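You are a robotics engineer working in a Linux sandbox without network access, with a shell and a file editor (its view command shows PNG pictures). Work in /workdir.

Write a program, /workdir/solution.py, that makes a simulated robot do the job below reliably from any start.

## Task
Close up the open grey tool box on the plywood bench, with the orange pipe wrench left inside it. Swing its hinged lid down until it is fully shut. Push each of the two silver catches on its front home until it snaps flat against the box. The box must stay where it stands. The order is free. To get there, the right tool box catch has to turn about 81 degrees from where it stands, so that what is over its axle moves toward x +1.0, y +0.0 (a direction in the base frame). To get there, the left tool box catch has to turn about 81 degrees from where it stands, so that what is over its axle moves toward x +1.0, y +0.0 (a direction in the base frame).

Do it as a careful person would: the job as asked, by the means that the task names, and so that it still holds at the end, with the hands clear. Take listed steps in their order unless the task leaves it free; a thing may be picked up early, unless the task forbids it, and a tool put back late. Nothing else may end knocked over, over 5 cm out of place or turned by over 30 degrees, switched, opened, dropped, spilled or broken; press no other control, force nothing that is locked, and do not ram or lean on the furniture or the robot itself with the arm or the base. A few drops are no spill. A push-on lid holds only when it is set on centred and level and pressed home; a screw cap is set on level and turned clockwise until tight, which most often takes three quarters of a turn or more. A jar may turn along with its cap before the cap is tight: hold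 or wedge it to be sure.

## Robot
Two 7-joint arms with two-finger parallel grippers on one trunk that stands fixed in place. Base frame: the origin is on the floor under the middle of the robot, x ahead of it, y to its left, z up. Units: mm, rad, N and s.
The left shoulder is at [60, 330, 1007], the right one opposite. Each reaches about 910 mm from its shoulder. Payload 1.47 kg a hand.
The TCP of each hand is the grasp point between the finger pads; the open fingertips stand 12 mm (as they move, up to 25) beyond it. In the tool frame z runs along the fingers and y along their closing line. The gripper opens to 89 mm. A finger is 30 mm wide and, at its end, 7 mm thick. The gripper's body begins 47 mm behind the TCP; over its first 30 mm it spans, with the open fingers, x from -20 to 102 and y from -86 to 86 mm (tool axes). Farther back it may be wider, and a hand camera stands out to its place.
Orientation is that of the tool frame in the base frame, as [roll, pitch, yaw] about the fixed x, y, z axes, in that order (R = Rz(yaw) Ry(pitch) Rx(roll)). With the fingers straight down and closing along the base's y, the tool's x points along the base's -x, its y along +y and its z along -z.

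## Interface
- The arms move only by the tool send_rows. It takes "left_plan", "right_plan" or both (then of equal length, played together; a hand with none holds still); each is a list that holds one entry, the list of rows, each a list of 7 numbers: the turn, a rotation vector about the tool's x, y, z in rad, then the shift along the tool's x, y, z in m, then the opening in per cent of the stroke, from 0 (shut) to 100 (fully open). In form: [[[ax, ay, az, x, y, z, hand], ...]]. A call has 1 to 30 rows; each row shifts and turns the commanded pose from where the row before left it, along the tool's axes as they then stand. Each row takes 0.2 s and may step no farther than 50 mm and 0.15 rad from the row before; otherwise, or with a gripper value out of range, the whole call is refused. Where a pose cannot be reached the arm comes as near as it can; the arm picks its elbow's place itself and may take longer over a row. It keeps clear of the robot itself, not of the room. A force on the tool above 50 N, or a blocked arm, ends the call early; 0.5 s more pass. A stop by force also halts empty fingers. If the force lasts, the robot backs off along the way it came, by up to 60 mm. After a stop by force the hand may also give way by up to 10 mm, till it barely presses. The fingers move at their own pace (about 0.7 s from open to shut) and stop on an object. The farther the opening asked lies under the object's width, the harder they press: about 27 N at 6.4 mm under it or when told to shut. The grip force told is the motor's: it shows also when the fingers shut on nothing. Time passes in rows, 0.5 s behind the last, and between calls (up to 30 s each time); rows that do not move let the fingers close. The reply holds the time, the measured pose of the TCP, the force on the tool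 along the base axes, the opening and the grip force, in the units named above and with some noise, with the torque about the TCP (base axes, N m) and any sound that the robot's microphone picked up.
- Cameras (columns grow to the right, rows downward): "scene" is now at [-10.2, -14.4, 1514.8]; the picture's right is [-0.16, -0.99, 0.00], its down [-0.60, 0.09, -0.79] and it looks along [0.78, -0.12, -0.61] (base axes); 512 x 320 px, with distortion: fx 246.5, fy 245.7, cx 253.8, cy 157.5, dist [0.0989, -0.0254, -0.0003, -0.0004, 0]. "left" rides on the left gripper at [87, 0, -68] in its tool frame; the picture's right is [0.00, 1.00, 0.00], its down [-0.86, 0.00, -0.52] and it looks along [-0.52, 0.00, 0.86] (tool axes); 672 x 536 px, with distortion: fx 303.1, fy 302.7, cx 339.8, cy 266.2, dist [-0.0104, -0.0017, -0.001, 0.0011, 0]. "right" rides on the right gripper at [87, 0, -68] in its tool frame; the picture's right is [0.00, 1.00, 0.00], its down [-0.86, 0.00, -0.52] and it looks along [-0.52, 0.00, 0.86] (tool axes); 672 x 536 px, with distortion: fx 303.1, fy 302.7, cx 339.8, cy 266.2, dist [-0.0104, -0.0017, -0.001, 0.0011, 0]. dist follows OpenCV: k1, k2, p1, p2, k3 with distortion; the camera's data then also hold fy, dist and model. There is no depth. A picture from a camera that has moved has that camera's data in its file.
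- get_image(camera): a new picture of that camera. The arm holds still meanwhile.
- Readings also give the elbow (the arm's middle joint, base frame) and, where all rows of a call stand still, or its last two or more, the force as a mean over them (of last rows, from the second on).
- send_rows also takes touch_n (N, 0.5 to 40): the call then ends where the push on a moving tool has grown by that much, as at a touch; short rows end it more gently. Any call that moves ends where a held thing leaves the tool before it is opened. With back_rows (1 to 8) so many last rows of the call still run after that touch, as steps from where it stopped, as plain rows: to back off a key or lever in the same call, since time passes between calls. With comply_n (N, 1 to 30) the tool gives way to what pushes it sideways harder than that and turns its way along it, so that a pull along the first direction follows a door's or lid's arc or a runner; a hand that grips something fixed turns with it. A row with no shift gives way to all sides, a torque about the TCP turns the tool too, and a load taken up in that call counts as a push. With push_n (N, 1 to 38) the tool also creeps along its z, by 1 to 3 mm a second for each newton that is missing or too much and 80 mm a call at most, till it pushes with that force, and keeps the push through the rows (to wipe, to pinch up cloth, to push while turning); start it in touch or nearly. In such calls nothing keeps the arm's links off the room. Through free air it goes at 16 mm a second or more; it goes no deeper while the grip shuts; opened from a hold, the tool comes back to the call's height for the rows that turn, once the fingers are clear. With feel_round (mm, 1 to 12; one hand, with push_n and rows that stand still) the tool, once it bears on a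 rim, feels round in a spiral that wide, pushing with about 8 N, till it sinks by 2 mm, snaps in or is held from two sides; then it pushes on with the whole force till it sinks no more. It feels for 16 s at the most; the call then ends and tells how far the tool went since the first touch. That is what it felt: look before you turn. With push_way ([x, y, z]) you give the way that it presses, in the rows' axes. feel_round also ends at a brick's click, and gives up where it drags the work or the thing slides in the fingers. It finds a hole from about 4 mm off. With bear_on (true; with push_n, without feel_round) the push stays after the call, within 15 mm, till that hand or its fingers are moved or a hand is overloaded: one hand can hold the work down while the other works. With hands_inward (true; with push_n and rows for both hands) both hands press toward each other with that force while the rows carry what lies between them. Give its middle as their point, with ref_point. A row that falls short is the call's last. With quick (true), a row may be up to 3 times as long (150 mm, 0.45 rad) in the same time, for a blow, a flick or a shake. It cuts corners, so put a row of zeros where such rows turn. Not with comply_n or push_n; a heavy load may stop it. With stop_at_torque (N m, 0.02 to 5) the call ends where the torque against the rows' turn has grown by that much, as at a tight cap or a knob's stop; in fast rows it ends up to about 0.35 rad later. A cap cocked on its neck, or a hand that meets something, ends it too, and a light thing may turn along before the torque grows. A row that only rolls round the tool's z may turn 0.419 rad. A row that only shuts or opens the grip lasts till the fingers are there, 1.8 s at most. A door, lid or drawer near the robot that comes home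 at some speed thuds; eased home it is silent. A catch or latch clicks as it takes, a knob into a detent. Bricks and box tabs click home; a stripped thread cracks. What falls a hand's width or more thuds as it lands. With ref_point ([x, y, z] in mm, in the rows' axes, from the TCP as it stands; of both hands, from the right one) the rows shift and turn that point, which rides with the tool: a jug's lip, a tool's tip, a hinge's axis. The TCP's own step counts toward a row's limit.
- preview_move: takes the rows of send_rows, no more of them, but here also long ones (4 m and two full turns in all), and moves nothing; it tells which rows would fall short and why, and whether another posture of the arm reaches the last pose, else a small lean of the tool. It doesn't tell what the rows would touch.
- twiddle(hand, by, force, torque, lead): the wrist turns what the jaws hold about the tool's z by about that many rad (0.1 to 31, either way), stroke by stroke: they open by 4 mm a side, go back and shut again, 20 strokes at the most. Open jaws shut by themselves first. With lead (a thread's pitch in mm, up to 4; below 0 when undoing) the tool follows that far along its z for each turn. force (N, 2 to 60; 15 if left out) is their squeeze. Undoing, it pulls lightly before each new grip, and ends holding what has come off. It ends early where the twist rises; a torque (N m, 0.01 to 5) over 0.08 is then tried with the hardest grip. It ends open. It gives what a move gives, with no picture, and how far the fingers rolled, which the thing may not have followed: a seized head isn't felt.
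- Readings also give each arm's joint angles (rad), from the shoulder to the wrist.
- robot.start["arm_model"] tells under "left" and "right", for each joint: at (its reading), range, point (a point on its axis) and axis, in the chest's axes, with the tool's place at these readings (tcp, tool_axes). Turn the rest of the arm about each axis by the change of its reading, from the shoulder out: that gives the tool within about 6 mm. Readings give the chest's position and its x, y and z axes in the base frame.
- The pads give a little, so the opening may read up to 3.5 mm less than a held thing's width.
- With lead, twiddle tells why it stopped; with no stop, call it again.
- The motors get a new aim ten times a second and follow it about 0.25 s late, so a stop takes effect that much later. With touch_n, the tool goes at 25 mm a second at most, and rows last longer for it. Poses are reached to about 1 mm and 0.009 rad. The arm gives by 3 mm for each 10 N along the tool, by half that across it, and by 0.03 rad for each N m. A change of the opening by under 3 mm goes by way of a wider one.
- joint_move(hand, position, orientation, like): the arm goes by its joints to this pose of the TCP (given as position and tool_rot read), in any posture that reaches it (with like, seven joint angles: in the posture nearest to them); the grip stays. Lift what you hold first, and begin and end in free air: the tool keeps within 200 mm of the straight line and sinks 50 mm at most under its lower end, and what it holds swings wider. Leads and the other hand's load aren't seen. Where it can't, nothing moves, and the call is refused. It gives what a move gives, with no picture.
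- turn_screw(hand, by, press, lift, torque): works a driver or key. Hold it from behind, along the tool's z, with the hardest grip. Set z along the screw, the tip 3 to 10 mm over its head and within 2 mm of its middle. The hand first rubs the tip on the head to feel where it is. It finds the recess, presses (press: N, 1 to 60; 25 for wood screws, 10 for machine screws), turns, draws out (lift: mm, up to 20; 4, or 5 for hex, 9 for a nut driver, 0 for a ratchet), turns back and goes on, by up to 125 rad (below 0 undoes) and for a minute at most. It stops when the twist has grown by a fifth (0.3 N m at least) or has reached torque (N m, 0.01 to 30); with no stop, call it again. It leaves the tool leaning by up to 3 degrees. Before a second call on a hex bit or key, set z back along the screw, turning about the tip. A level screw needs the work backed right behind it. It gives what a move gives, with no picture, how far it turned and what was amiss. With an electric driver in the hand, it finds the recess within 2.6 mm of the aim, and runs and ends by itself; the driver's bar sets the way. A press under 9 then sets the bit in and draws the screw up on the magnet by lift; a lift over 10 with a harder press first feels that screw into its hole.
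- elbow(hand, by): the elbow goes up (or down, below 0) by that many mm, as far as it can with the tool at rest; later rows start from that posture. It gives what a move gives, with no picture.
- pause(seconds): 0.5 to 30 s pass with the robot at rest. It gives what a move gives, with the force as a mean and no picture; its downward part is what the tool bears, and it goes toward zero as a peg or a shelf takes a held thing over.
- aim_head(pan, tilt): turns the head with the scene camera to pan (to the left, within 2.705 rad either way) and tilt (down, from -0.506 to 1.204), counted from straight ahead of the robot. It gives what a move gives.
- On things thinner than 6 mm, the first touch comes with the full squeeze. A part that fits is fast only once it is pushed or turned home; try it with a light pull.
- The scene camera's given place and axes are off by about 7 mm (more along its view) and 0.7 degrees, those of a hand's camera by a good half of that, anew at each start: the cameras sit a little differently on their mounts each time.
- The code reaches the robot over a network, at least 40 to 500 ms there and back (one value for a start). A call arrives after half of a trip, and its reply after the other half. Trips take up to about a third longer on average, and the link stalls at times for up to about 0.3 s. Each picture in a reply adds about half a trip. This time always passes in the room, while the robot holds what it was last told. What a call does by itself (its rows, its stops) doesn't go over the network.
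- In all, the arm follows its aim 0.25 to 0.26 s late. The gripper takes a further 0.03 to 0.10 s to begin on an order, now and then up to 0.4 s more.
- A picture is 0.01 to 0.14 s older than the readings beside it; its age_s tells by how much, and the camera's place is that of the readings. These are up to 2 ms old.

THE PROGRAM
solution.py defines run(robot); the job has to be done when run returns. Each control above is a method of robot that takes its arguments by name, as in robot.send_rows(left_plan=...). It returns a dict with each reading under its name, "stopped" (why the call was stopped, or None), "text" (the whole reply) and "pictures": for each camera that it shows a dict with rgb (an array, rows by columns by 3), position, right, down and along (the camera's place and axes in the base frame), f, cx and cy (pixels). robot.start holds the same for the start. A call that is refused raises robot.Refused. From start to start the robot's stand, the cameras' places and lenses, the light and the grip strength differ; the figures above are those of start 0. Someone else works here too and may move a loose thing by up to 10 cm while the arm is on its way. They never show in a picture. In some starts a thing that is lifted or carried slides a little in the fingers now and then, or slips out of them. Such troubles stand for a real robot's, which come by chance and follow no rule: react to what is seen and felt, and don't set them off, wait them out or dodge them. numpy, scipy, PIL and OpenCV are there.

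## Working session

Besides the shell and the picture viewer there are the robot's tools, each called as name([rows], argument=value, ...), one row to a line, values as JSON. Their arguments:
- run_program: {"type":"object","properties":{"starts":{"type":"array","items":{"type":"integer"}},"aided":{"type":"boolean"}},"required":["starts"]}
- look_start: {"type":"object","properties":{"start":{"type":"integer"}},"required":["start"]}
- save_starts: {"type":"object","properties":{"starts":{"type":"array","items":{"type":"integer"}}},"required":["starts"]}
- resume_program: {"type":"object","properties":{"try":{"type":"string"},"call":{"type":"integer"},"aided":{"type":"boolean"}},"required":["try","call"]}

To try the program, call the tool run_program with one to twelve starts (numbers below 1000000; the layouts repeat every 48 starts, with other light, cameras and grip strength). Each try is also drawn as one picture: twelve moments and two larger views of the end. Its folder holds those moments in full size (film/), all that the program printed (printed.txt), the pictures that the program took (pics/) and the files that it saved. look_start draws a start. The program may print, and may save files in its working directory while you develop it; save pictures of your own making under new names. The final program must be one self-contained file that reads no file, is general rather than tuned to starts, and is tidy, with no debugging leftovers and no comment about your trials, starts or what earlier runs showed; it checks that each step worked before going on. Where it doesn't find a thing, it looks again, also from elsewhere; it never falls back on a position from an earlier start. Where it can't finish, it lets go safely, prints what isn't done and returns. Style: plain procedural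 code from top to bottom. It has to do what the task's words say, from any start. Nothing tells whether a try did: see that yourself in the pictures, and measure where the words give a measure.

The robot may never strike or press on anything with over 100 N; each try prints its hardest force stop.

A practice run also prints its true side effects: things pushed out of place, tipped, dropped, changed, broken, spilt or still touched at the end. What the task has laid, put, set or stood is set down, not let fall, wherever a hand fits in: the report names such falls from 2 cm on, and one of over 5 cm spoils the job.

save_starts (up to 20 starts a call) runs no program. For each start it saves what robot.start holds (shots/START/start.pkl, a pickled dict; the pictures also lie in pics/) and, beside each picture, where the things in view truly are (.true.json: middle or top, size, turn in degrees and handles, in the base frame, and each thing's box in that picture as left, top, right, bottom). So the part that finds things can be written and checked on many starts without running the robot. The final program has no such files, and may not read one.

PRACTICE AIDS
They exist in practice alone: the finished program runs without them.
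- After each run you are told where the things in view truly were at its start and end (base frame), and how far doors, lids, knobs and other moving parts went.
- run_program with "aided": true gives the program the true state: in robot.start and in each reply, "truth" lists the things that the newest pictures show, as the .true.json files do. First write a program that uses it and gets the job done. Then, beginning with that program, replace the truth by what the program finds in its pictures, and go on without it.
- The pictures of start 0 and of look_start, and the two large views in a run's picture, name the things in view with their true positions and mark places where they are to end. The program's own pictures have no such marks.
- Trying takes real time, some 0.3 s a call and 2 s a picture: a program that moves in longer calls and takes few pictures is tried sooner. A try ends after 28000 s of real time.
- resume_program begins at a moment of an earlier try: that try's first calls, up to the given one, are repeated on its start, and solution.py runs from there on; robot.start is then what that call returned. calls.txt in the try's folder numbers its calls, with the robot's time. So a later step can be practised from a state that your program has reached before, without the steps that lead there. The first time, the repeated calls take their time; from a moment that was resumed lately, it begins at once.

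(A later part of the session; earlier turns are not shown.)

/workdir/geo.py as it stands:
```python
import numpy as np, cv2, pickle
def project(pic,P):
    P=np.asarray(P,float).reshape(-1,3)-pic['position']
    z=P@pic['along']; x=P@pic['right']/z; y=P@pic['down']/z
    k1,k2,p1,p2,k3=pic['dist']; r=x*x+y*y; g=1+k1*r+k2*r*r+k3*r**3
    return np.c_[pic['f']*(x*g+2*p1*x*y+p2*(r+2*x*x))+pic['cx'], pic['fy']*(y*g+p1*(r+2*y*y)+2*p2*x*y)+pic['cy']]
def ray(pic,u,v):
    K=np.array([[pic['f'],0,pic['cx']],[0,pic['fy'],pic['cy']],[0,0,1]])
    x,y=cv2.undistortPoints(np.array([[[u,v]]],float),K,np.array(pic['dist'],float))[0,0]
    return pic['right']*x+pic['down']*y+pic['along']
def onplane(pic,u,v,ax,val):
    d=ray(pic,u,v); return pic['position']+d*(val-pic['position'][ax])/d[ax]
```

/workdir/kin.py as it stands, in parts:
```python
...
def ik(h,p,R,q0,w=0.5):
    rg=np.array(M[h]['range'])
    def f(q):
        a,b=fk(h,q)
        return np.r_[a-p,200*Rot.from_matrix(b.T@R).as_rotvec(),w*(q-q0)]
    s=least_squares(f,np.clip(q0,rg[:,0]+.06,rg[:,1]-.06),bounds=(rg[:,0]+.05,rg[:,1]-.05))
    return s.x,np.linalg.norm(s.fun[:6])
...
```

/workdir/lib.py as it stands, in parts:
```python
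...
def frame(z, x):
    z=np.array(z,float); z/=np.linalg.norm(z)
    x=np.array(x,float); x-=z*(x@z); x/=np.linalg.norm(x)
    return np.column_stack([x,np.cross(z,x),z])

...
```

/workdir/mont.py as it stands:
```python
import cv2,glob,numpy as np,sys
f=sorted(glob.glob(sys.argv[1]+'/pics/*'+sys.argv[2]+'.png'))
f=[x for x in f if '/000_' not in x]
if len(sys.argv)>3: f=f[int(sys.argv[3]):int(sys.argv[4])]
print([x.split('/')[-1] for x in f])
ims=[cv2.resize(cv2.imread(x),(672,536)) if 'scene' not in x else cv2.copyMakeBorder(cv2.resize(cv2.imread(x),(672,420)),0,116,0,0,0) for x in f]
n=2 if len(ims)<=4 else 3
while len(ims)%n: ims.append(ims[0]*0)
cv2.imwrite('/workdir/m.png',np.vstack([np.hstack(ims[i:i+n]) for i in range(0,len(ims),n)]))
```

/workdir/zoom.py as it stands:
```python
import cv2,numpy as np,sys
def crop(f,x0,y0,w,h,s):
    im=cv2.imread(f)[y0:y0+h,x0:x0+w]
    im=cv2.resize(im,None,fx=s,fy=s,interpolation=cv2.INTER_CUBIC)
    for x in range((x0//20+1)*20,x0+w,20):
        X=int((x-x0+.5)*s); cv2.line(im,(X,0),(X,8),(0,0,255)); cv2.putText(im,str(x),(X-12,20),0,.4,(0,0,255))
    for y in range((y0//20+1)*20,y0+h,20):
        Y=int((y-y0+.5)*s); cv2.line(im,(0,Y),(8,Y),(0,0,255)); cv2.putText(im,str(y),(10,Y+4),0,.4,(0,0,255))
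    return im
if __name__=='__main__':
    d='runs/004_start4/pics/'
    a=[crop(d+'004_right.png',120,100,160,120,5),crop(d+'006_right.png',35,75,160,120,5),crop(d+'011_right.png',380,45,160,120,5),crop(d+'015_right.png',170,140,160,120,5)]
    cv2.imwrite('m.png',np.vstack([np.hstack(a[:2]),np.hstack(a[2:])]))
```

View /workdir/m.png

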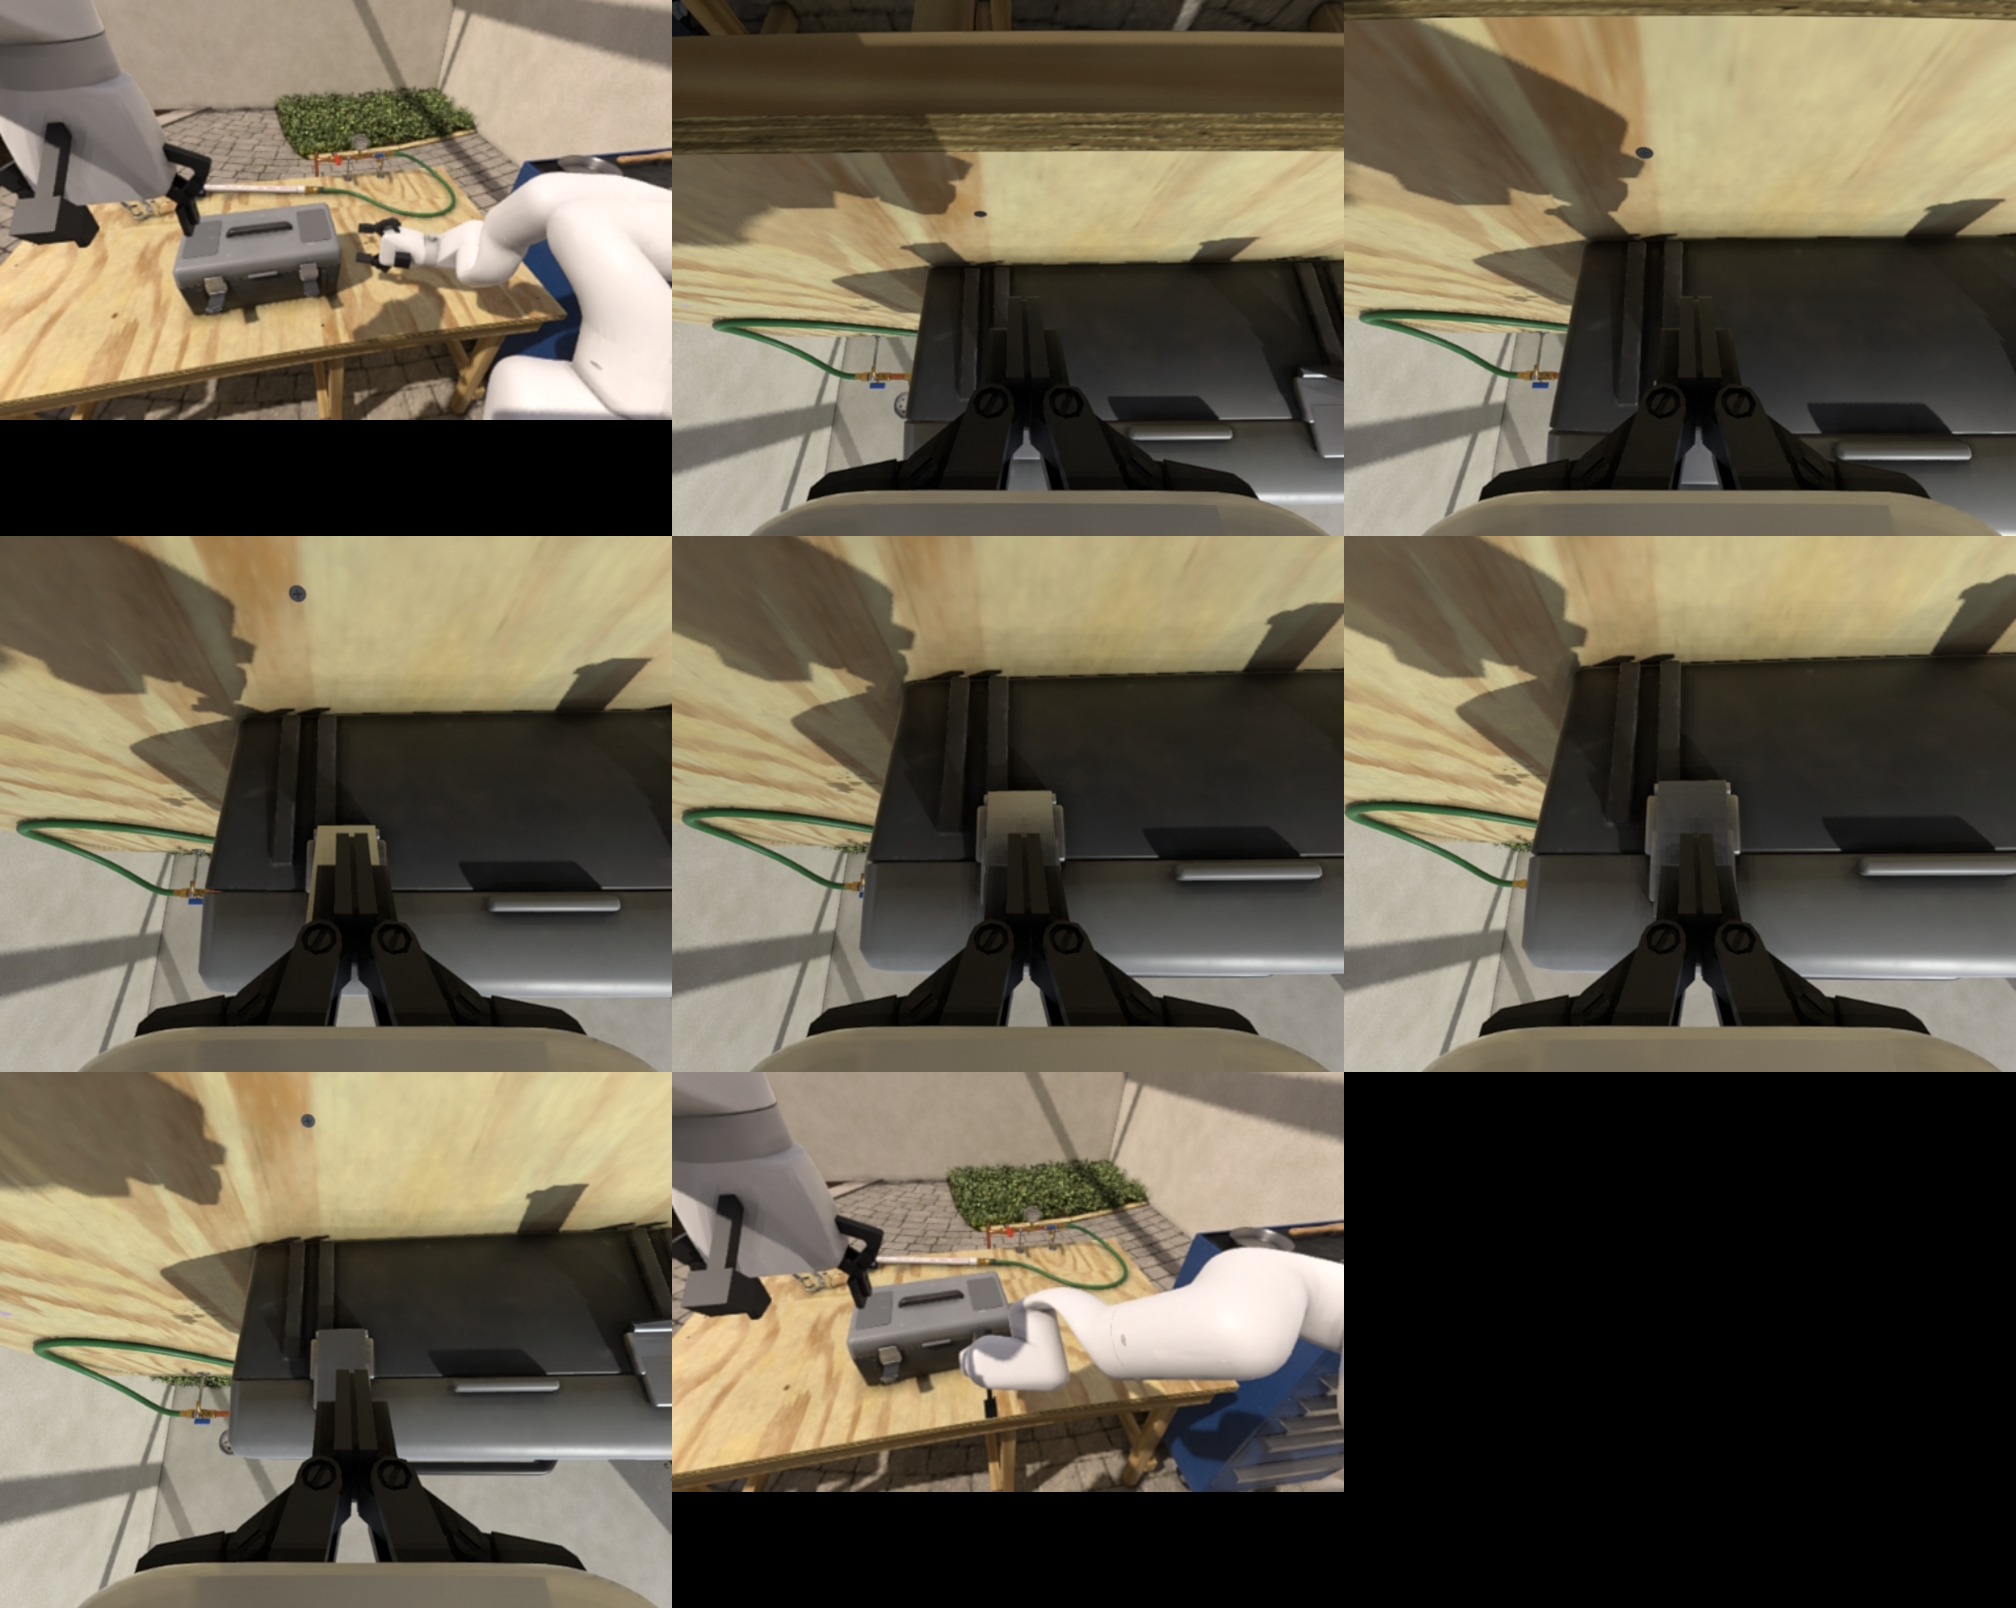

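```bash
cd /workdir; head -12 runs/005_start0/printed.txt | sed "s/'tool ', //g" | cut -c1-170; python3 - <<'E'
from zoom import *
from geo import *
import json
g=lambda im:(255*(im/255.)**.5).astype('uint8')
a=[g(crop('runs/006_start0/pics/057_right.png',280,280,160,150,5)),g(crop('runs/005_start0/pics/004_right.png',110,310,160,150,5))]
cv2.imwrite('m.png',np.hstack(a))
pic=dict(position=np.array([87,0,-68.]),right=np.array([0,1.,0]),down=np.array([-.856,0,-.5165]),along=np.array([-.5165,0,.856]),f=303.1,fy=302.7,cx=339.8,cy=266.2,dist=[-0.0104,-0.0017,-0.001,0.0011,0])
np.set_printoptions(precision=1,suppress=True)
for u,v in [(336,297),(368,297),(320,330),(386,330),(336,378),(369,378)]: print(u,v,onplane(pic,u,v,0,15))
for u,v in [(209,317),(224,319),(178,419),(186,352)]: print(u,v,onplane(pic,u,v,0,15))
E
```

```text
right jump [ 734. -225. 1101.] got [734.5, -225.6, 1101.4] [1.565, 1.299, 2.822] [-0.26, 0.583, 0.084, 1.461, 1.587, 1.442, 1.367] [261.6, -377.1, 1224.7] None 5.2
6.5 r [ 794. -225. 1041.] [795.1, -226.9, 1041.2] F [-0.4, 0.3, 0.2] op 88.8 [(105.0), ('right', 72.7), ('left ', 72.7), ([650.0, 60.0, 821.0])] []
8.9 r [ 825. -130. 1041.] [823.5, -129.0, 1041.3] F [0.1, 0.4, -0.1] op 88.8 [(105.0), ('right', 72.7), ('left ', 72.7), ([650.0, 60.0, 821.0])] []
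11.2 r [ 811. -130. 1047.] [812.2, -128.1, 1047.5] F [-0.6, 1.1, -1.3] op 88.8 [(105.0), ('right', 72.7), ('left ', 72.7), ([650.0, 60.0, 821.0])] []
13.0 r [ 782. -130. 1054.] [783.7, -131.8, 1053.0] F [0.9, -2.1, 0.2] op 88.8 [(98.4), ('right', 72.7), ('left ', 72.7), ([650.0, 60.0, 821.0])] []
14.9 r [ 752. -130. 1056.] [750.7, -132.7, 1055.7] F [1.7, -4.5, -0.4] op 88.8 [(88.0), ('right', 72.8), ('left ', 72.8), ([650.0, 60.0, 821.0])] []
16.8 r [ 722. -130. 1053.] [723.8, -132.3, 1052.2] F [0.6, -5.4, -1.0] op 89.1 [(78.5), ('right', 72.9), ('left ', 73.0), ([650.0, 62.0, 821.0])] []
18.7 r [ 694. -130. 1044.] [693.0, -130.7, 1044.3] F [-0.4, -7.0, 0.0] op 89.1 [(67.4), ('right', 73.1), ('left ', 73.2), ([651.0, 64.0, 821.0])] []
20.9 r [ 667. -130. 1031.] [665.6, -129.8, 1032.4] F [-1.6, -6.9, 2.8] op 90.1 [(55.6), ('right', 73.3), ('left ', 73.3), ([651.0, 66.0, 821.0])] []
22.8 r [ 642. -130. 1013.] [640.2, -129.0, 1012.6] F [-2.4, -6.4, 3.2] op 89.6 [(43.7), ('right', 73.3), ('left ', 73.4), ([652.0, 69.0, 821.0])] []
24.6 r [ 622. -130.  992.] [622.6, -129.3, 990.9] F [-3.6, -4.6, 0.2] op 88.8 [(31.9), ('right', 73.4), ('left ', 73.4), ([654.0, 70.0, 821.0])] []
26.5 r [ 605. -130.  967.] [605.8, -127.4, 967.3] F [-1.4, 1.5, -2.9] op 88.8 [(13.6), ('right', 73.5), ('left ', 73.5), ([653.0, 71.0, 821.0])] []
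336 297 [15.  -1.5 27.8]
368 297 [15.  11.1 27.8]
320 330 [15.  -6.8  9.1]
386 330 [15.  15.7  9.2]
336 378 [ 15.   -1.1 -10.6]
369 378 [ 15.    8.3 -10.6]
209 317 [ 15.  -47.2  15.8]
224 319 [ 15.  -41.4  14.7]
178 419 [ 15.  -40.7 -23.2]
186 352 [ 15.  -48.3  -0.9]
```

View /workdir/m.png

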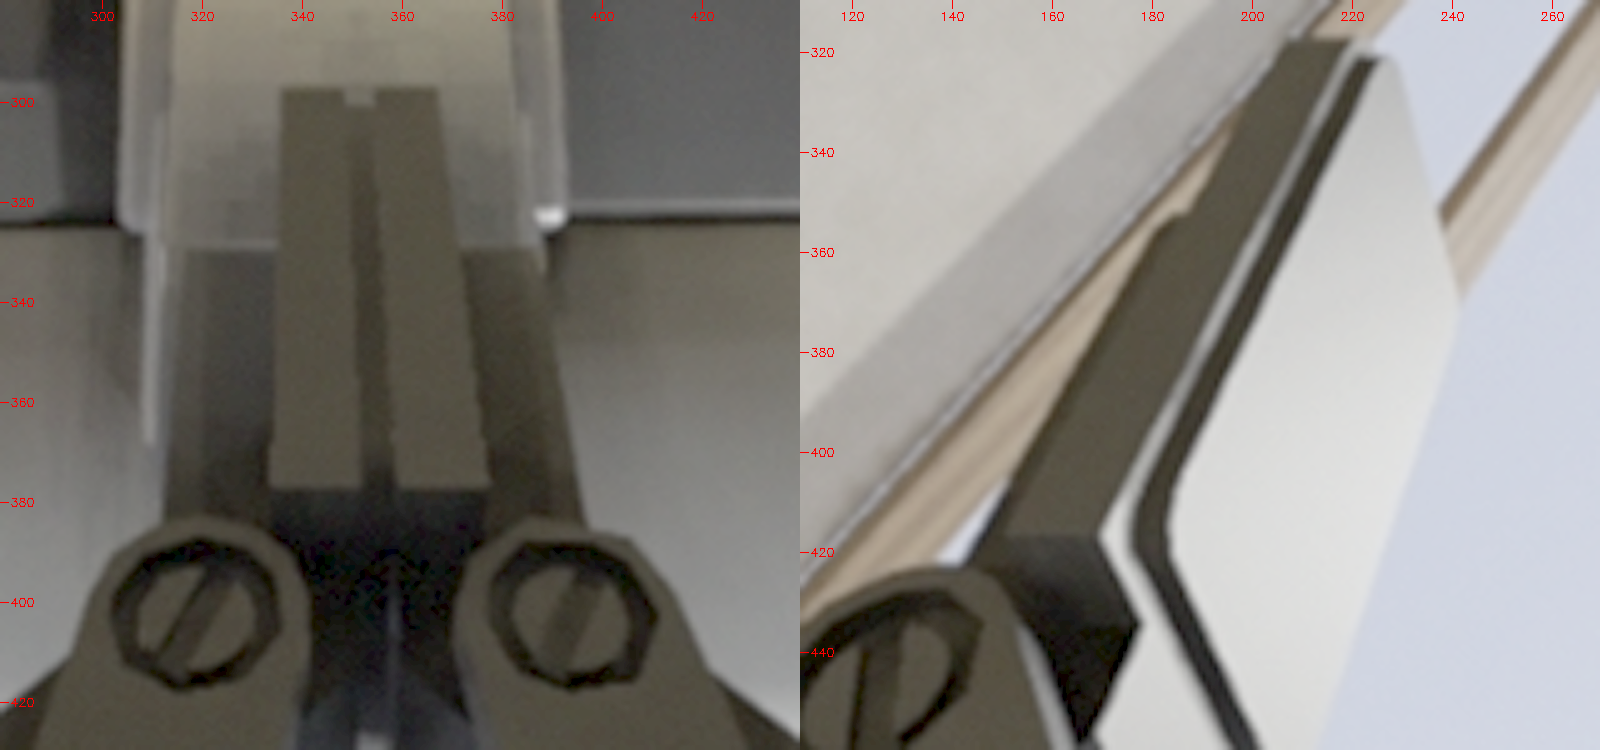

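```bash
cd /workdir; cat > t3.py <<'E'
from kin import *
np.set_printoptions(precision=2,suppress=True,linewidth=150)
def axes(a):
    a=np.radians(a); return np.array([-np.cos(a),0,np.sin(a)]),np.array([np.sin(a),0,np.cos(a)])
for cx,cy in [(650,60),(650,10),(700,10),(750,10)]:
  for dd in (178,150):
   for t in (0,5,10,15,25,35,45):
    q=np.array([0,.6,0,1.5,1.6,1.4,1.0]); out=[]
    for a,o in ((105,60),(105,0),(90,0),(75,0)):
        d,n=axes(a); z=np.array([np.sin(np.radians(t)),np.cos(np.radians(t)),0]); x=np.cross(n,z); x*=np.sign(x@-d)
        p=np.array([cx+106,cy-182,884])+dd*d+26*n-[0,o,0]
        q,e=ik('right',p,frame(z,x),np.array([0,.6,0,1.5,1.6,1.4,1.0])); out.append((round(float(q[3]),2),round(float(e))))
    print(cx,cy,dd,t,out)
E
python3 t3.py
```

```text
650 60 178 0 [(0.4, 31), (0.4, 28), (0.36, 1), (1.08, 0)]
650 60 178 5 [(0.4, 18), (0.4, 15), (0.83, 0), (1.24, 0)]
650 60 178 10 [(0.4, 4), (0.4, 2), (1.04, 0), (1.37, 0)]
650 60 178 15 [(0.73, 0), (0.79, 0), (1.19, 0), (1.48, 0)]
650 60 178 25 [(1.12, 0), (1.13, 0), (1.41, 0), (1.66, 0)]
650 60 178 35 [(1.33, 0), (1.32, 0), (1.56, 0), (1.78, 0)]
650 60 178 45 [(1.46, 0), (1.42, 0), (1.65, 0), (1.86, 0)]
650 60 150 0 [(0.4, 26), (0.4, 23), (0.38, 0), (1.03, 0)]
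650 60 150 5 [(0.4, 13), (0.4, 9), (0.85, 0), (1.2, 0)]
650 60 150 10 [(0.38, 0), (0.59, 0), (1.06, 0), (1.34, 0)]
650 60 150 15 [(0.85, 0), (0.89, 0), (1.21, 0), (1.45, 0)]
650 60 150 25 [(1.18, 0), (1.19, 0), (1.43, 0), (1.63, 0)]
650 60 150 35 [(1.38, 0), (1.37, 0), (1.57, 0), (1.76, 0)]
650 60 150 45 [(1.51, 0), (1.47, 0), (1.66, 0), (1.84, 0)]
650 10 178 0 [(0.4, 37), (0.4, 31), (0.4, 3), (1.03, 0)]
650 10 178 5 [(0.4, 23), (0.4, 17), (0.78, 0), (1.21, 0)]
650 10 178 10 [(0.4, 10), (0.4, 4), (1.01, 0), (1.34, 0)]
650 10 178 15 [(0.59, 0), (0.75, 0), (1.17, 0), (1.46, 0)]
650 10 178 25 [(1.08, 0), (1.13, 0), (1.41, 0), (1.66, 0)]
650 10 178 35 [(1.32, 0), (1.33, 0), (1.58, 0), (1.8, 0)]
650 10 178 45 [(1.47, 0), (1.46, 0), (1.68, 0), (1.89, 0)]
650 10 150 0 [(0.4, 32), (0.4, 26), (0.4, 2), (0.99, 0)]
650 10 150 5 [(0.4, 18), (0.4, 12), (0.8, 0), (1.17, 0)]
650 10 150 10 [(0.4, 4), (0.47, 0), (1.02, 0), (1.31, 0)]
650 10 150 15 [(0.75, 0), (0.86, 0), (1.19, 0), (1.43, 0)]
650 10 150 25 [(1.14, 0), (1.19, 0), (1.42, 0), (1.63, 0)]
650 10 150 35 [(1.37, 0), (1.38, 0), (1.59, 0), (1.78, 0)]
650 10 150 45 [(1.52, 0), (1.51, 0), (1.69, 0), (1.87, 0)]
700 10 178 0 [(0.4, 68), (0.4, 62), (0.4, 34), (0.4, 5)]
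700 10 178 5 [(0.4, 54), (0.4, 49), (0.4, 21), (0.73, 0)]
700 10 178 10 [(0.4, 41), (0.4, 36), (0.4, 7), (0.98, 0)]
700 10 178 15 [(0.4, 28), (0.4, 23), (0.65, 0), (1.15, 0)]
700 10 178 25 [(0.4, 2), (0.47, 0), (1.08, 0), (1.4, 0)]
700 10 178 35 [(0.94, 0), (0.96, 0), (1.3, 0), (1.56, 0)]
700 10 178 45 [(1.16, 0), (1.14, 0), (1.43, 0), (1.67, 0)]
700 10 150 0 [(0.4, 62), (0.4, 57), (0.4, 33), (0.4, 9)]
700 10 150 5 [(0.4, 49), (0.4, 44), (0.4, 20), (0.63, 0)]
700 10 150 10 [(0.4, 36), (0.4, 31), (0.4, 6), (0.93, 0)]
700 10 150 15 [(0.4, 23), (0.4, 18), (0.68, 0), (1.11, 0)]
700 10 150 25 [(0.56, 0), (0.69, 0), (1.09, 0), (1.36, 0)]
700 10 150 35 [(1.02, 0), (1.04, 0), (1.31, 0), (1.54, 0)]
700 10 150 45 [(1.22, 0), (1.21, 0), (1.44, 0), (1.65, 0)]
750 10 178 0 [(0.4, 100), (0.4, 96), (0.4, 66), (0.4, 36)]
750 10 178 5 [(0.4, 87), (0.4, 83), (0.4, 53), (0.4, 23)]
750 10 178 10 [(0.4, 74), (0.4, 70), (0.4, 40), (0.4, 9)]
750 10 178 15 [(0.4, 62), (0.4, 58), (0.4, 27), (0.59, 0)]
750 10 178 25 [(0.4, 37), (0.4, 34), (0.4, 2), (1.06, 0)]
750 10 178 35 [(0.4, 14), (0.4, 12), (0.91, 0), (1.28, 0)]
750 10 178 45 [(0.62, 0), (0.6, 0), (1.1, 0), (1.41, 0)]
750 10 150 0 [(0.4, 94), (0.4, 90), (0.4, 65), (0.4, 40)]
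750 10 150 5 [(0.4, 81), (0.4, 77), (0.4, 52), (0.4, 26)]
750 10 150 10 [(0.4, 69), (0.4, 65), (0.4, 39), (0.4, 13)]
750 10 150 15 [(0.4, 56), (0.4, 52), (0.4, 26), (0.38, 0)]
750 10 150 25 [(0.4, 31), (0.4, 28), (0.4, 1), (1.01, 0)]
750 10 150 35 [(0.4, 8), (0.4, 6), (0.92, 0), (1.24, 0)]
750 10 150 45 [(0.76, 0), (0.74, 0), (1.12, 0), (1.38, 0)]
```

```bash
cd /workdir; cat > aided.py <<'E'
import warnings, pickle
import numpy as np
from scipy.spatial.transform import Rotation
warnings.simplefilter('ignore')

HINGE = np.array([106.0, 0.0, 124.0])
HALF_LENGTH = 200.0
RIM = 123.0
LID_HEIGHT = 52.0
CATCH_AXLE = {"right": np.array([-107.5, -112.0, 92.0]), "left": np.array([-107.5, 112.0, 92.0])}
STROKE = 89.0
LOG = []
state = {}

def turn(axis, degrees):
    return Rotation.from_euler(axis, degrees, degrees=True).as_matrix()

def pose_of(reply, hand):
    return np.array(reply[hand + "_position"], float), Rotation.from_euler("xyz", reply[hand + "_tool_rot"]).as_matrix()

def frame(z, x):
    z = np.array(z, float) / np.linalg.norm(z)
    x = np.array(x, float) - z * np.dot(x, z)
    x /= np.linalg.norm(x)
    return np.column_stack([x, np.cross(z, x), z])

def placed(box, point, axes):
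    R = turn("z", box[3])
    return box[:3] + R @ point, R @ axes

def rows_between(a, b, opening, count):
    spin = Rotation.from_matrix(a[1].T @ b[1]).as_rotvec() / count
    shift = (b[0] - a[0]) / count / 1000
    return [[*map(float, spin), *map(float, (a[1] @ Rotation.from_rotvec(spin * i).as_matrix()).T @ shift), float(opening)] for i in range(count)]

def row_count(a, b, step):
    angle = Rotation.from_matrix(a[1].T @ b[1]).magnitude()
    return int(max(1, np.ceil(np.linalg.norm(b[0] - a[0]) / step), np.ceil(angle / 0.12)))

def tell(tag, hand):
    r = state['r']
    T={t['name']:t for t in r.get('truth',[])}
    print(f"{r['time']:5.1f}",tag,hand[0],r[hand+'_position'],'F',r[hand+'_ft_force'],r[hand+'_opening'],[t.get('now',t['centre']) for k,t in T.items() if 'box' in k],r.get('heard',''),r['stopped'] or '')

def move(robot, hand, poses, opening, step=40.0, tag='', **options):
    at = pose_of(state['r'], hand); rows = []
    for goal, op in zip(poses, np.broadcast_to(opening, len(poses))):
        rows += rows_between(at, goal, op, row_count(at, goal, step)); at = goal
    for i in range(0, len(rows), 30):
        state['r'] = robot.send_rows(**{hand + "_plan": [rows[i:i + 30]]}, **options)
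        if state['r']['stopped']: break
    tell(tag+' %.1f'%np.linalg.norm(pose_of(state['r'],hand)[0]-at[0]), hand)
    return state['r']

def nudge(robot, hand, shift, opening, count, tag='', **options):
    p, R = pose_of(state['r'], hand)
    state['r'] = robot.send_rows(**{hand + "_plan": [rows_between((p, R), (p + shift, R), opening, count)]}, **options)
    tell(tag, hand)
    return state['r']

def jump(robot, hand, goal, like):
    state['r'] = robot.joint_move(hand=hand, position=goal[0].tolist(), orientation=Rotation.from_matrix(goal[1]).as_euler("xyz").tolist(), like=like)
    tell('jump', hand); print('     ',state['r'][hand+'_joint angles'])

def truth_box(r, old=None):
    T={t['name']:t for t in r['truth']}
    if 'tool box lid' not in T: return old
    l=T['tool box lid']; yaw=np.degrees(np.arctan2(-l['axis'][0],l['axis'][1]))
    return np.r_[np.array(l['pivot'])-turn('z',yaw)@HINGE,yaw]

def look(robot, cams, old, tag):
    pics={}; tr={}
    for c in cams:
        r=state['r']=robot.get_image(camera=c); pics[c]=r['pictures'][c]
        tr.update({t['name']:t for t in r['truth']})
    LOG.append(dict(tag=tag,pics=pics,truth=list(tr.values()),reply={k:v for k,v in r.items() if k not in('pictures','truth')}))
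    box=truth_box({'truth':tr.values()},old); print('   look',tag,box.round(1))
    return box

DOWN = frame([0, 0, -1], [-1, 0, 0])
def lookout(box, hand):
    return box[:3] + [-170, 135 if hand == 'left' else -135, 400], DOWN

def both(robot, box):
    at={h:pose_of(state['r'],h) for h in ('left','right')}
    n=max(row_count(at[h],lookout(box,h),40) for h in at)
    state['r']=robot.send_rows(**{h+'_plan':[rows_between(at[h],lookout(box,h),100,n)] for h in at})
    tell('both','right')

def straddle(box, angle, slant, out=0.0):
    lid = turn("y", angle)
    z = turn("z", -slant) @ [0, 1, 0]
    inset = 10 + STROKE / 2 * np.sin(np.radians(slant)) * np.sin(np.radians(angle))
    point = HINGE + lid @ [-178, -HALF_LENGTH + inset - out, LID_HEIGHT / 2]
    return placed(box, point, frame(z, np.cross(z, lid[:, 2])))

def tip(opening):
    return 25 - 13 * (opening / 100) ** 2

PITCH=10
def close_lid(robot, box):
    s0=18
    aside = box[:3] + [-150, -330, 410]
    move(robot, 'right', [(aside, DOWN)], 100, tag='aside')
    home = state['r']['right_joint angles']
    ready = straddle(box, 105, s0, 90)
    jump(robot, 'right', (aside, ready[1]), [0, .2, 0, 2, 1.6, 1.4, 1.0])
    move(robot, 'right', [ready], 100, tag='ready')
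    box = look(robot, ['left','scene'], box, 'ready')
    move(robot, 'right', [straddle(box, 105, s0, 70)], 100, tag='ready')
    move(robot, 'right', [straddle(box, 105, s0)], 100, step=5, tag='in', touch_n=3)
    for part in (np.arange(102, 70, -3), np.arange(69, 40, -3), np.arange(39, 10, -3)):
        move(robot, 'right', [straddle(box, a, s0*np.clip((a-55)/50,0,1)) for a in part], [np.interp(a,[55,85],[75,100]) for a in part], step=15, tag='swing')
    R = turn('y', 2) @ turn('x', PITCH) @ frame([0,1,0],[1,0,0])
    edge = np.array([0, STROKE*.75/2, tip(75)])
    g = placed(box, np.array([HINGE[0]-178, -HALF_LENGTH+12, RIM+7+12]) - R@edge, R)
    move(robot, 'right', [g], 75, step=3, tag='edge')
    r=nudge(robot, 'right', [0,0,-16], 75, 24, tag='rim', touch_n=2)
    print(r['text'][:150])
    nudge(robot, 'right', [0,0,0], 75, 3, tag='still')
    for i in range(4):
        nudge(robot, 'right', -6*g[1][:,2], 75, 8, tag='out')
    p,R=pose_of(state['r'],'right')
    move(robot,'right',[(p+[0,-60,0],R),(aside,R)],[75,100],tag='away')
    jump(robot,'right',(aside,DOWN),home)
    return box

def at_catch(box, hand, point):
    R = turn('y', -35) @ DOWN
    return placed(box, CATCH_AXLE[hand] + point - R @ [-15, 0, 25], R)

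def arc(angle):
    return turn('y', -angle) @ [0, 0, 48]

def close_catch(robot, box, hand):
    move(robot, hand, [at_catch(box, hand, [-90,0,130])], 0, tag='over')
    box = look(robot, ['left' if hand=='right' else 'right','scene'], box, 'over_'+hand)
    move(robot, hand, [at_catch(box, hand, [-90,0,40]), at_catch(box, hand, [-85,0,-15])], 0, step=20, tag='front')
    print('     ',state['r'][hand+'_joint angles'])
    move(robot, hand, [at_catch(box, hand, arc(a)) for a in (110, 95, 80, 65, 50, 38, 26)], 0, step=8, tag='arc')
    for i in range(12):
        r=nudge(robot, hand, turn('z',box[3])@[2,0,0], 0, 2, tag='push', touch_n=2)
        if 'click' in r['text'] or r['stopped']: break
    move(robot, hand, [at_catch(box, hand, [-50,0,60]), at_catch(box, hand, [-70,0,150]), lookout(box,hand)], [0,0,100], tag='back')
    return box

def run(robot):
    state['r']=robot.start
    try:
        box=truth_box(robot.start)
        both(robot,box)
        box=look(robot,['left','right','scene'],box,'open')
        box=close_lid(robot,box)
        both(robot,box)
        box=look(robot,['left','right','scene'],box,'shut')
        for h in ('right','left'): box=close_catch(robot,box,h)
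        box=look(robot,['left','right','scene'],box,'end')
    finally:
        pickle.dump(LOG,open('log.pkl','wb'))
E
cp aided.py solution.py
```

```text
(no output)
```

run_program(starts=[9], aided=true)

```text
start 9: the program crashed; ended at 2 s after 4 calls; force stops 0; side effects: none; picture: runs/007_start9/film.png
truly, at the start (base frame, mm): tool box lid middle [724.0, 10.0, 979.0], turned to 105.0 degrees (shut 0.0, open 105.0); right tool box catch middle [413.0, -102.0, 858.0], turned to 72.7 degrees (shut 0.0, open 110.0); left tool box catch middle [413.0, 122.0, 858.0], turned to 72.7 degrees (shut 0.0, open 110.0)
truly, at the end (base frame, mm): tool box lid middle [724.0, 10.0, 979.0], turned to 105.0 degrees (shut 0.0, open 105.0); right tool box catch middle [413.0, -102.0, 858.0], turned to 72.7 degrees (shut 0.0, open 110.0); left tool box catch middle [413.0, 122.0, 858.0], turned to 72.7 degrees (shut 0.0, open 110.0); tool box middle [550.0, 10.0, 821.0], turned -90.0 degrees; pipe wrench middle [550.0, 10.0, 779.0], turned -90.0 degrees
truly, parts that move: tool box lid turns from 0 (shut) to 105 (open) degrees: 105 at the start, 105 to 105 on the way, 105 at the end; right tool box catch turns from 0 (shut) to 110 (open) degrees: 72.7 at the start, 72.7 to 72.7 on the way, 72.7 at the end; left tool box catch turns from 0 (shut) to 110 (open) degrees: 72.7 at the start, 72.7 to 72.7 on the way, 72.7 at the end
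  1.6 both r [379.7, -123.5, 1160.5] F [-0.7, -0.5, 0.0] 88.6 [105.0, 72.7, 72.7, [550.0, 10.0, 821.0]]  
   look open [550.  10. 760.  -0.]
Traceback (most recent call last):
  File "solution.py", line 153, in run
    box=close_lid(robot,box)
  File "solution.py", line 104, in close_lid
    move(robot, 'right', [(aside, DOWN)], 100, tag='aside')
    ~~~~^^^^^^^^^^^^^^^^^^^^^^^^^^^^^^^^^^^^^^^^^^^^^^^^^^^
  File "solution.py", line 46, in move
    at = pose_of(state['r'], hand); rows = []
  File "solution.py", line 19, in pose_of
    return np.array(reply[hand + "_position"], float), Rotation.from_euler("xyz", reply[hand + "_tool_rot"]).as_matrix()
                    ~~~~~^^^^^^^^^^^^^^^^^^^^
KeyError: 'right_position'
```

```bash
cd /workdir; d=$(ls -d runs/* | tail -1); head -32 $d/printed.txt; python3 mont.py $d '' 0 9
```

```text
  1.6 both r [379.7, -123.5, 1160.5] F [-0.7, -0.5, 0.0] 88.6 [105.0, 72.7, 72.7, [550.0, 10.0, 821.0]]  
   look open [550.  10. 760.  -0.]
Traceback (most recent call last):
  File "solution.py", line 153, in run
    box=close_lid(robot,box)
  File "solution.py", line 104, in close_lid
    move(robot, 'right', [(aside, DOWN)], 100, tag='aside')
    ~~~~^^^^^^^^^^^^^^^^^^^^^^^^^^^^^^^^^^^^^^^^^^^^^^^^^^^
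  File "solution.py", line 46, in move
    at = pose_of(state['r'], hand); rows = []
  File "solution.py", line 19, in pose_of
    return np.array(reply[hand + "_position"], float), Rotation.from_euler("xyz", reply[hand + "_tool_rot"]).as_matrix()
                    ~~~~~^^^^^^^^^^^^^^^^^^^^
KeyError: 'right_position'
['002_left.png', '003_right.png', '004_scene.png']
```

View /workdir/m.png

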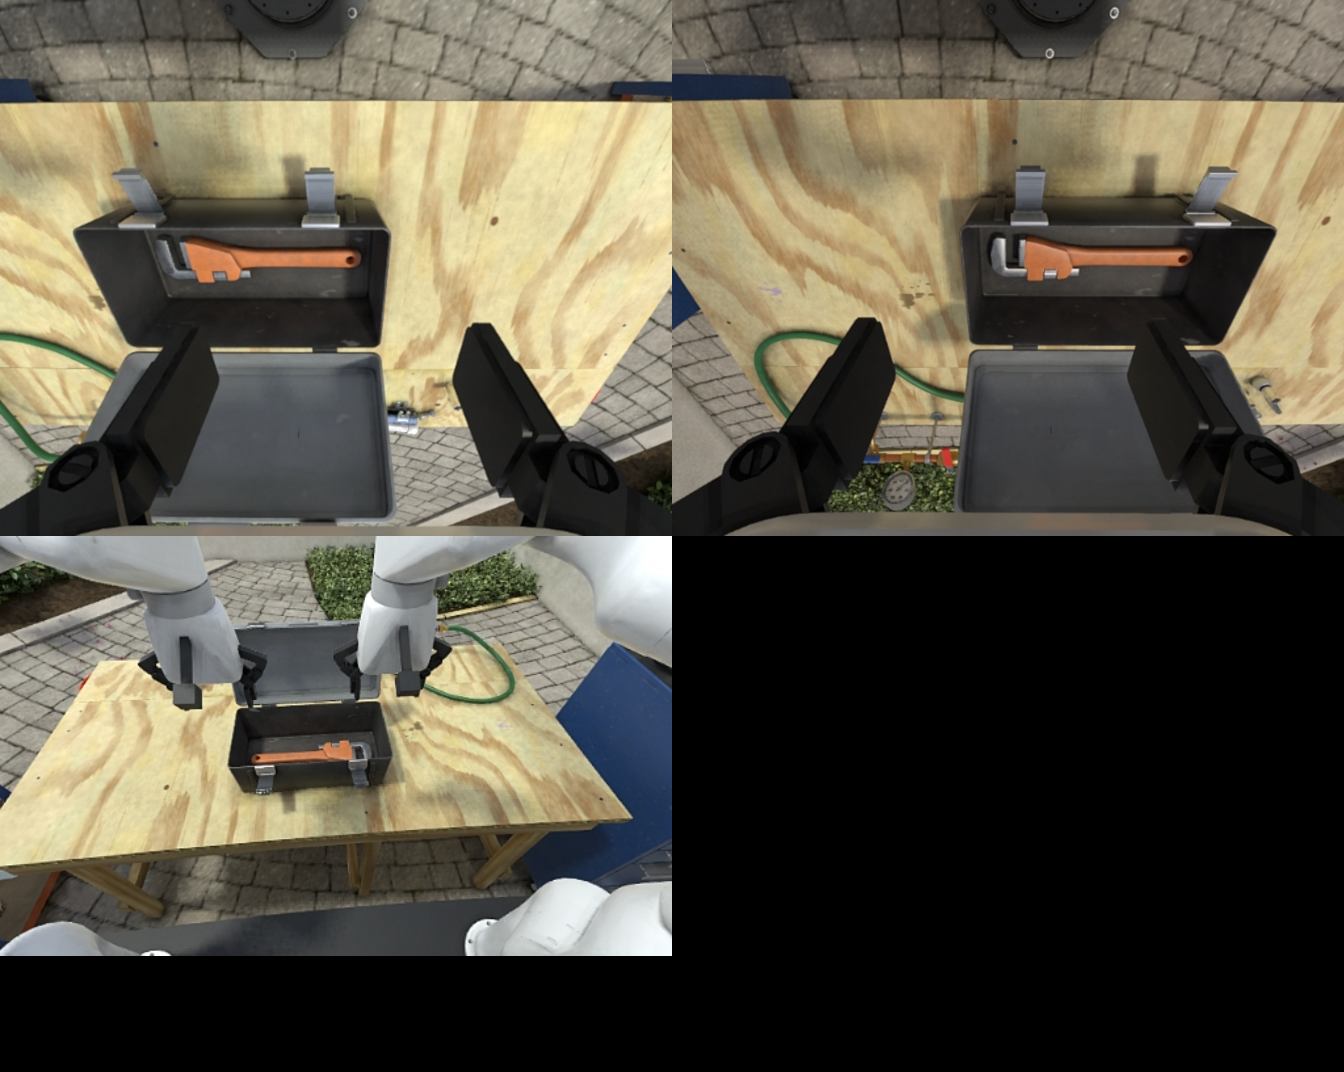

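```bash
cd /workdir; sed -i "s/r=state\['r'\]=robot.get_image/r=robot.get_image/; s/reply={k:v for k,v in r.items()/reply={k:v for k,v in state['r'].items()/" aided.py; cp aided.py solution.py
```

```text
(no output)
```

run_program(starts=[9], aided=true)

```text
start 9: the program ran to its end; ended at 81 s after 50 calls; force stops 0; side effects: tool box was pushed out of place; picture: runs/008_start9/film.png
truly, at the start (base frame, mm): tool box lid middle [724.0, 10.0, 979.0], turned to 105.0 degrees (shut 0.0, open 105.0); right tool box catch middle [413.0, -102.0, 858.0], turned to 72.7 degrees (shut 0.0, open 110.0); left tool box catch middle [413.0, 122.0, 858.0], turned to 72.7 degrees (shut 0.0, open 110.0)
truly, at the end (base frame, mm): tool box lid middle [518.0, -83.0, 926.0], turned to -0.0 degrees (shut 0.0, open 105.0); right tool box catch middle [407.0, -191.0, 882.0], turned to 0.0 degrees (shut 0.0, open 110.0); left tool box catch middle [415.0, 33.0, 882.0], turned to 0.1 degrees (shut 0.0, open 110.0); tool box middle [521.0, -83.0, 821.0], turned -92.0 degrees
truly, parts that move: tool box lid turns from 0 (shut) to 105 (open) degrees: 105 at the start, -0 to 105 on the way, -0 at the end; right tool box catch turns from 0 (shut) to 110 (open) degrees: 72.7 at the start, 0 to 73.4 on the way, 0 at the end; left tool box catch turns from 0 (shut) to 110 (open) degrees: 72.7 at the start, 0.1 to 73.6 on the way, 0.1 at the end; red supply valve lever turns from 0 (shut) to 90 (open) degrees: 0 at the start, 0 to 0 on the way, 0 at the end; blue bleed cock turns from 0 (shut) to 90 (open) degrees: 0 at the start, 0 to 0 on the way, 0 at the end
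[0.1, 6.1, 1.5] 66.4 [4.5, 73.2, 73.3, [549.0, 5.0, 821.0]]  
 41.0 out r [477.3, -219.2, 927.3] F [0.2, 7.8, 3.6] 66.0 [4.5, 73.3, 73.4, [548.0, 0.0, 821.0]]  
 43.4 away 5.6 r [398.1, -322.1, 1165.2] F [0.4, -0.3, -1.0] 88.5 [-0.0, 73.4, 73.4, [521.0, -83.0, 821.0]] thud 
 46.8 jump r [400.0, -320.4, 1170.8] F [0.1, 0.7, -0.6] 88.5 [-0.0, 73.4, 73.4, [521.0, -83.0, 821.0]]  
      [0.499, -0.433, -0.33, 1.843, -0.136, 1.709, -2.962]
 48.4 both r [380.1, -124.3, 1160.9] F [0.3, 0.4, -0.5] 88.5 [-0.0, 73.4, 73.4, [521.0, -83.0, 821.0]]  
   look shut [521.1 -82.8 760.   -2.3]
 50.7 over 5.3 r [291.2, -189.2, 990.2] F [0.3, 0.3, -0.1] 0.1 [-0.0, 73.4, 73.4, [521.0, -83.0, 821.0]]  
   look over_right [521.1 -82.8 760.   -2.3]
 53.3 front 2.7 r [296.9, -183.4, 849.6] F [0.0, -0.7, -0.3] 0.1 [-0.0, 73.4, 73.4, [521.0, -83.0, 821.0]]  
      [0.82, -0.768, -0.148, 3.157, -1.145, 0.557, -1.461]
 57.5 arc 2.4 r [363.7, -187.3, 907.2] F [0.4, -0.8, 0.2] 0.1 [-0.0, 13.1, 73.5, [521.0, -83.0, 821.0]]  
 58.5 push r [365.5, -188.7, 906.9] F [1.0, -0.4, 0.0] 0.1 [-0.0, 12.3, 73.5, [521.0, -83.0, 821.0]]  
 59.5 push r [366.8, -188.3, 906.9] F [-0.4, -0.4, -0.6] 0.1 [-0.0, 11.2, 73.5, [521.0, -83.0, 821.0]]  
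 60.6 push r [370.0, -188.8, 906.9] F [-0.2, -0.9, -0.1] 0.1 [-0.0, 8.6, 73.6, [521.0, -83.0, 821.0]]  
 61.6 push r [371.7, -189.0, 906.8] F [-0.5, 0.5, 0.5] 0.1 [-0.0, 0.1, 73.6, [521.0, -83.0, 821.0]] click 
 64.5 back 3.5 r [348.7, -216.6, 1157.7] F [0.9, 0.0, 0.8] 88.9 [-0.0, 0.1, 73.6, [521.0, -83.0, 821.0]]  
 66.3 over 1.1 l [301.2, 38.6, 994.8] F [-0.1, -0.9, -0.5] 0.0 [-0.0, 0.1, 73.6, [521.0, -83.0, 821.0]]  
   look over_left [521.1 -82.8 760.   -2.3]
 68.9 front 2.2 l [304.9, 37.5, 847.6] F [-0.4, -0.3, 0.0] 0.0 [-0.0, 0.1, 73.6, [521.0, -83.0, 821.0]]  
      [0.368, -0.251, 0.651, 2.752, -1.012, 0.414, -1.244]
 73.1 arc 2.0 l [372.2, 35.2, 908.0] F [0.6, -0.1, -0.2] 0.0 [-0.0, 0.1, 12.9, [521.0, -83.0, 821.0]]  
 74.1 push l [373.2, 34.1, 908.5] F [0.1, -0.1, -0.3] 0.0 [-0.0, 0.1, 11.6, [521.0, -83.0, 821.0]]  
 75.1 push l [375.6, 34.0, 908.1] F [-1.0, 0.1, 1.2] 0.0 [-0.0, 0.1, 9.9, [521.0, -83.0, 821.0]]  
 76.2 push l [376.9, 35.0, 907.0] F [0.0, 0.0, -0.5] 0.0 [-0.0, 0.1, 9.3, [521.0, -83.0, 821.0]]  
 77.2 push l [380.6, 34.6, 907.6] F [0.3, 0.5, 0.5] 0.0 [-0.0, 0.0, 0.1, [521.0, -83.0, 821.0]] click 
 80.1 back 4.3 l [348.9, 54.5, 1157.0] F [-0.2, -0.4, 0.7] 88.7 [-0.0, 0.0, 0.1, [521.0, -83.0, 821.0]]  
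   look end [521.1 -82.8 760.   -2.3]
```

```bash
cd /workdir; d=$(ls -d runs/* | tail -1); head -36 $d/printed.txt
```

```text
  1.6 both r [379.7, -123.5, 1160.5] F [-0.7, -0.5, 0.0] 88.6 [105.0, 72.7, 72.7, [550.0, 10.0, 821.0]]  
   look open [550.  10. 760.  -0.]
  3.8 aside 4.0 r [402.9, -319.1, 1167.4] F [0.2, 0.3, 0.2] 88.6 [105.0, 72.7, 72.7, [550.0, 10.0, 821.0]]  
  9.4 jump r [399.7, -320.5, 1170.4] F [0.0, 1.7, -0.3] 88.6 [105.0, 72.7, 72.7, [550.0, 10.0, 821.0]]  
      [-0.545, -0.363, -0.211, 2.41, 1.297, 1.913, 1.328]
 12.6 ready 3.0 r [724.8, -257.5, 1050.9] F [-0.5, 0.5, 0.0] 88.6 [105.0, 72.7, 72.7, [550.0, 10.0, 821.0]]  
   look ready [550.  10. 760.  -0.]
 14.5 ready 3.4 r [728.5, -234.0, 1047.6] F [0.3, -0.2, -0.5] 88.6 [105.0, 72.7, 72.7, [550.0, 10.0, 821.0]]  
 17.9 in 1.6 r [728.2, -167.9, 1049.5] F [0.1, 0.6, 0.4] 88.6 [105.0, 72.7, 72.7, [550.0, 10.0, 821.0]]  
 20.8 swing 1.1 r [625.7, -174.5, 1060.9] F [1.4, 0.2, 0.0] 79.0 [74.9, 72.7, 72.7, [550.0, 10.0, 821.0]]  
 23.9 swing 3.1 r [541.6, -182.6, 1020.8] F [-1.4, -0.3, -2.3] 67.5 [39.2, 72.8, 72.8, [550.0, 10.0, 821.0]]  
 26.5 swing 1.4 r [488.0, -179.1, 947.3] F [-2.3, -0.9, -3.1] 67.5 [9.7, 72.9, 72.9, [550.0, 10.0, 821.0]]  
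 29.1 edge 1.1 r [478.3, -201.2, 931.0] F [-1.0, 3.0, -2.8] 67.5 [4.9, 73.0, 73.0, [550.0, 9.0, 821.0]]  
 30.9 rim r [478.1, -201.5, 929.8] F [0.4, 0.3, 0.5] 66.6 [4.5, 73.0, 73.1, [550.0, 9.0, 821.0]]  stopped in row 6 (right hand): the force on the tool changed by as much as was asked; the commanded pose now lies on the row's line, as far along as the tool got
time: 30.9
left_position: [379.0, 143.1, 1157.7]
left_tool_rot: [-3.141, 0.0, -3.141]
left_ft_force: [0.4, -0.1, 1.0]
left_torque: [-0.02, 0.01, -0.03
 32.1 still r [478.1, -201.5, 929.8] F [0.2, 0.8, 0.7] 66.6 [4.5, 73.1, 73.1, [550.0, 9.0, 821.0]]  
 34.3 out r [477.7, -203.6, 929.0] F [0.3, 5.1, 1.2] 66.6 [4.5, 73.1, 73.1, [550.0, 9.0, 821.0]]  
 36.5 out r [477.6, -209.7, 927.8] F [0.7, 4.8, 1.4] 66.4 [4.5, 73.2, 73.2, [550.0, 9.0, 821.0]]  
 38.8 out r [477.2, -214.3, 927.6] F [0.1, 6.1, 1.5] 66.4 [4.5, 73.2, 73.3, [549.0, 5.0, 821.0]]  
 41.0 out r [477.3, -219.2, 927.3] F [0.2, 7.8, 3.6] 66.0 [4.5, 73.3, 73.4, [548.0, 0.0, 821.0]]  
 43.4 away 5.6 r [398.1, -322.1, 1165.2] F [0.4, -0.3, -1.0] 88.5 [-0.0, 73.4, 73.4, [521.0, -83.0, 821.0]] thud 
 46.8 jump r [400.0, -320.4, 1170.8] F [0.1, 0.7, -0.6] 88.5 [-0.0, 73.4, 73.4, [521.0, -83.0, 821.0]]  
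      [0.499, -0.433, -0.33, 1.843, -0.136, 1.709, -2.962]
 48.4 both r [380.1, -124.3, 1160.9] F [0.3, 0.4, -0.5] 88.5 [-0.0, 73.4, 73.4, [521.0, -83.0, 821.0]]  
   look shut [521.1 -82.8 760.   -2.3]
 50.7 over 5.3 r [291.2, -189.2, 990.2] F [0.3, 0.3, -0.1] 0.1 [-0.0, 73.4, 73.4, [521.0, -83.0, 821.0]]  
   look over_right [521.1 -82.8 760.   -2.3]
 53.3 front 2.7 r [296.9, -183.4, 849.6] F [0.0, -0.7, -0.3] 0.1 [-0.0, 73.4, 73.4, [521.0, -83.0, 821.0]]  
      [0.82, -0.768, -0.148, 3.157, -1.145, 0.557, -1.461]
 57.5 arc 2.4 r [363.7, -187.3, 907.2] F [0.4, -0.8, 0.2] 0.1 [-0.0, 13.1, 73.5, [521.0, -83.0, 821.0]]  
 58.5 push r [365.5, -188.7, 906.9] F [1.0, -0.4, 0.0] 0.1 [-0.0, 12.3, 73.5, [521.0, -83.0, 821.0]]  
 59.5 push r [366.8, -188.3, 906.9] F [-0.4, -0.4, -0.6] 0.1 [-0.0, 11.2, 73.5, [521.0, -83.0, 821.0]]  
```

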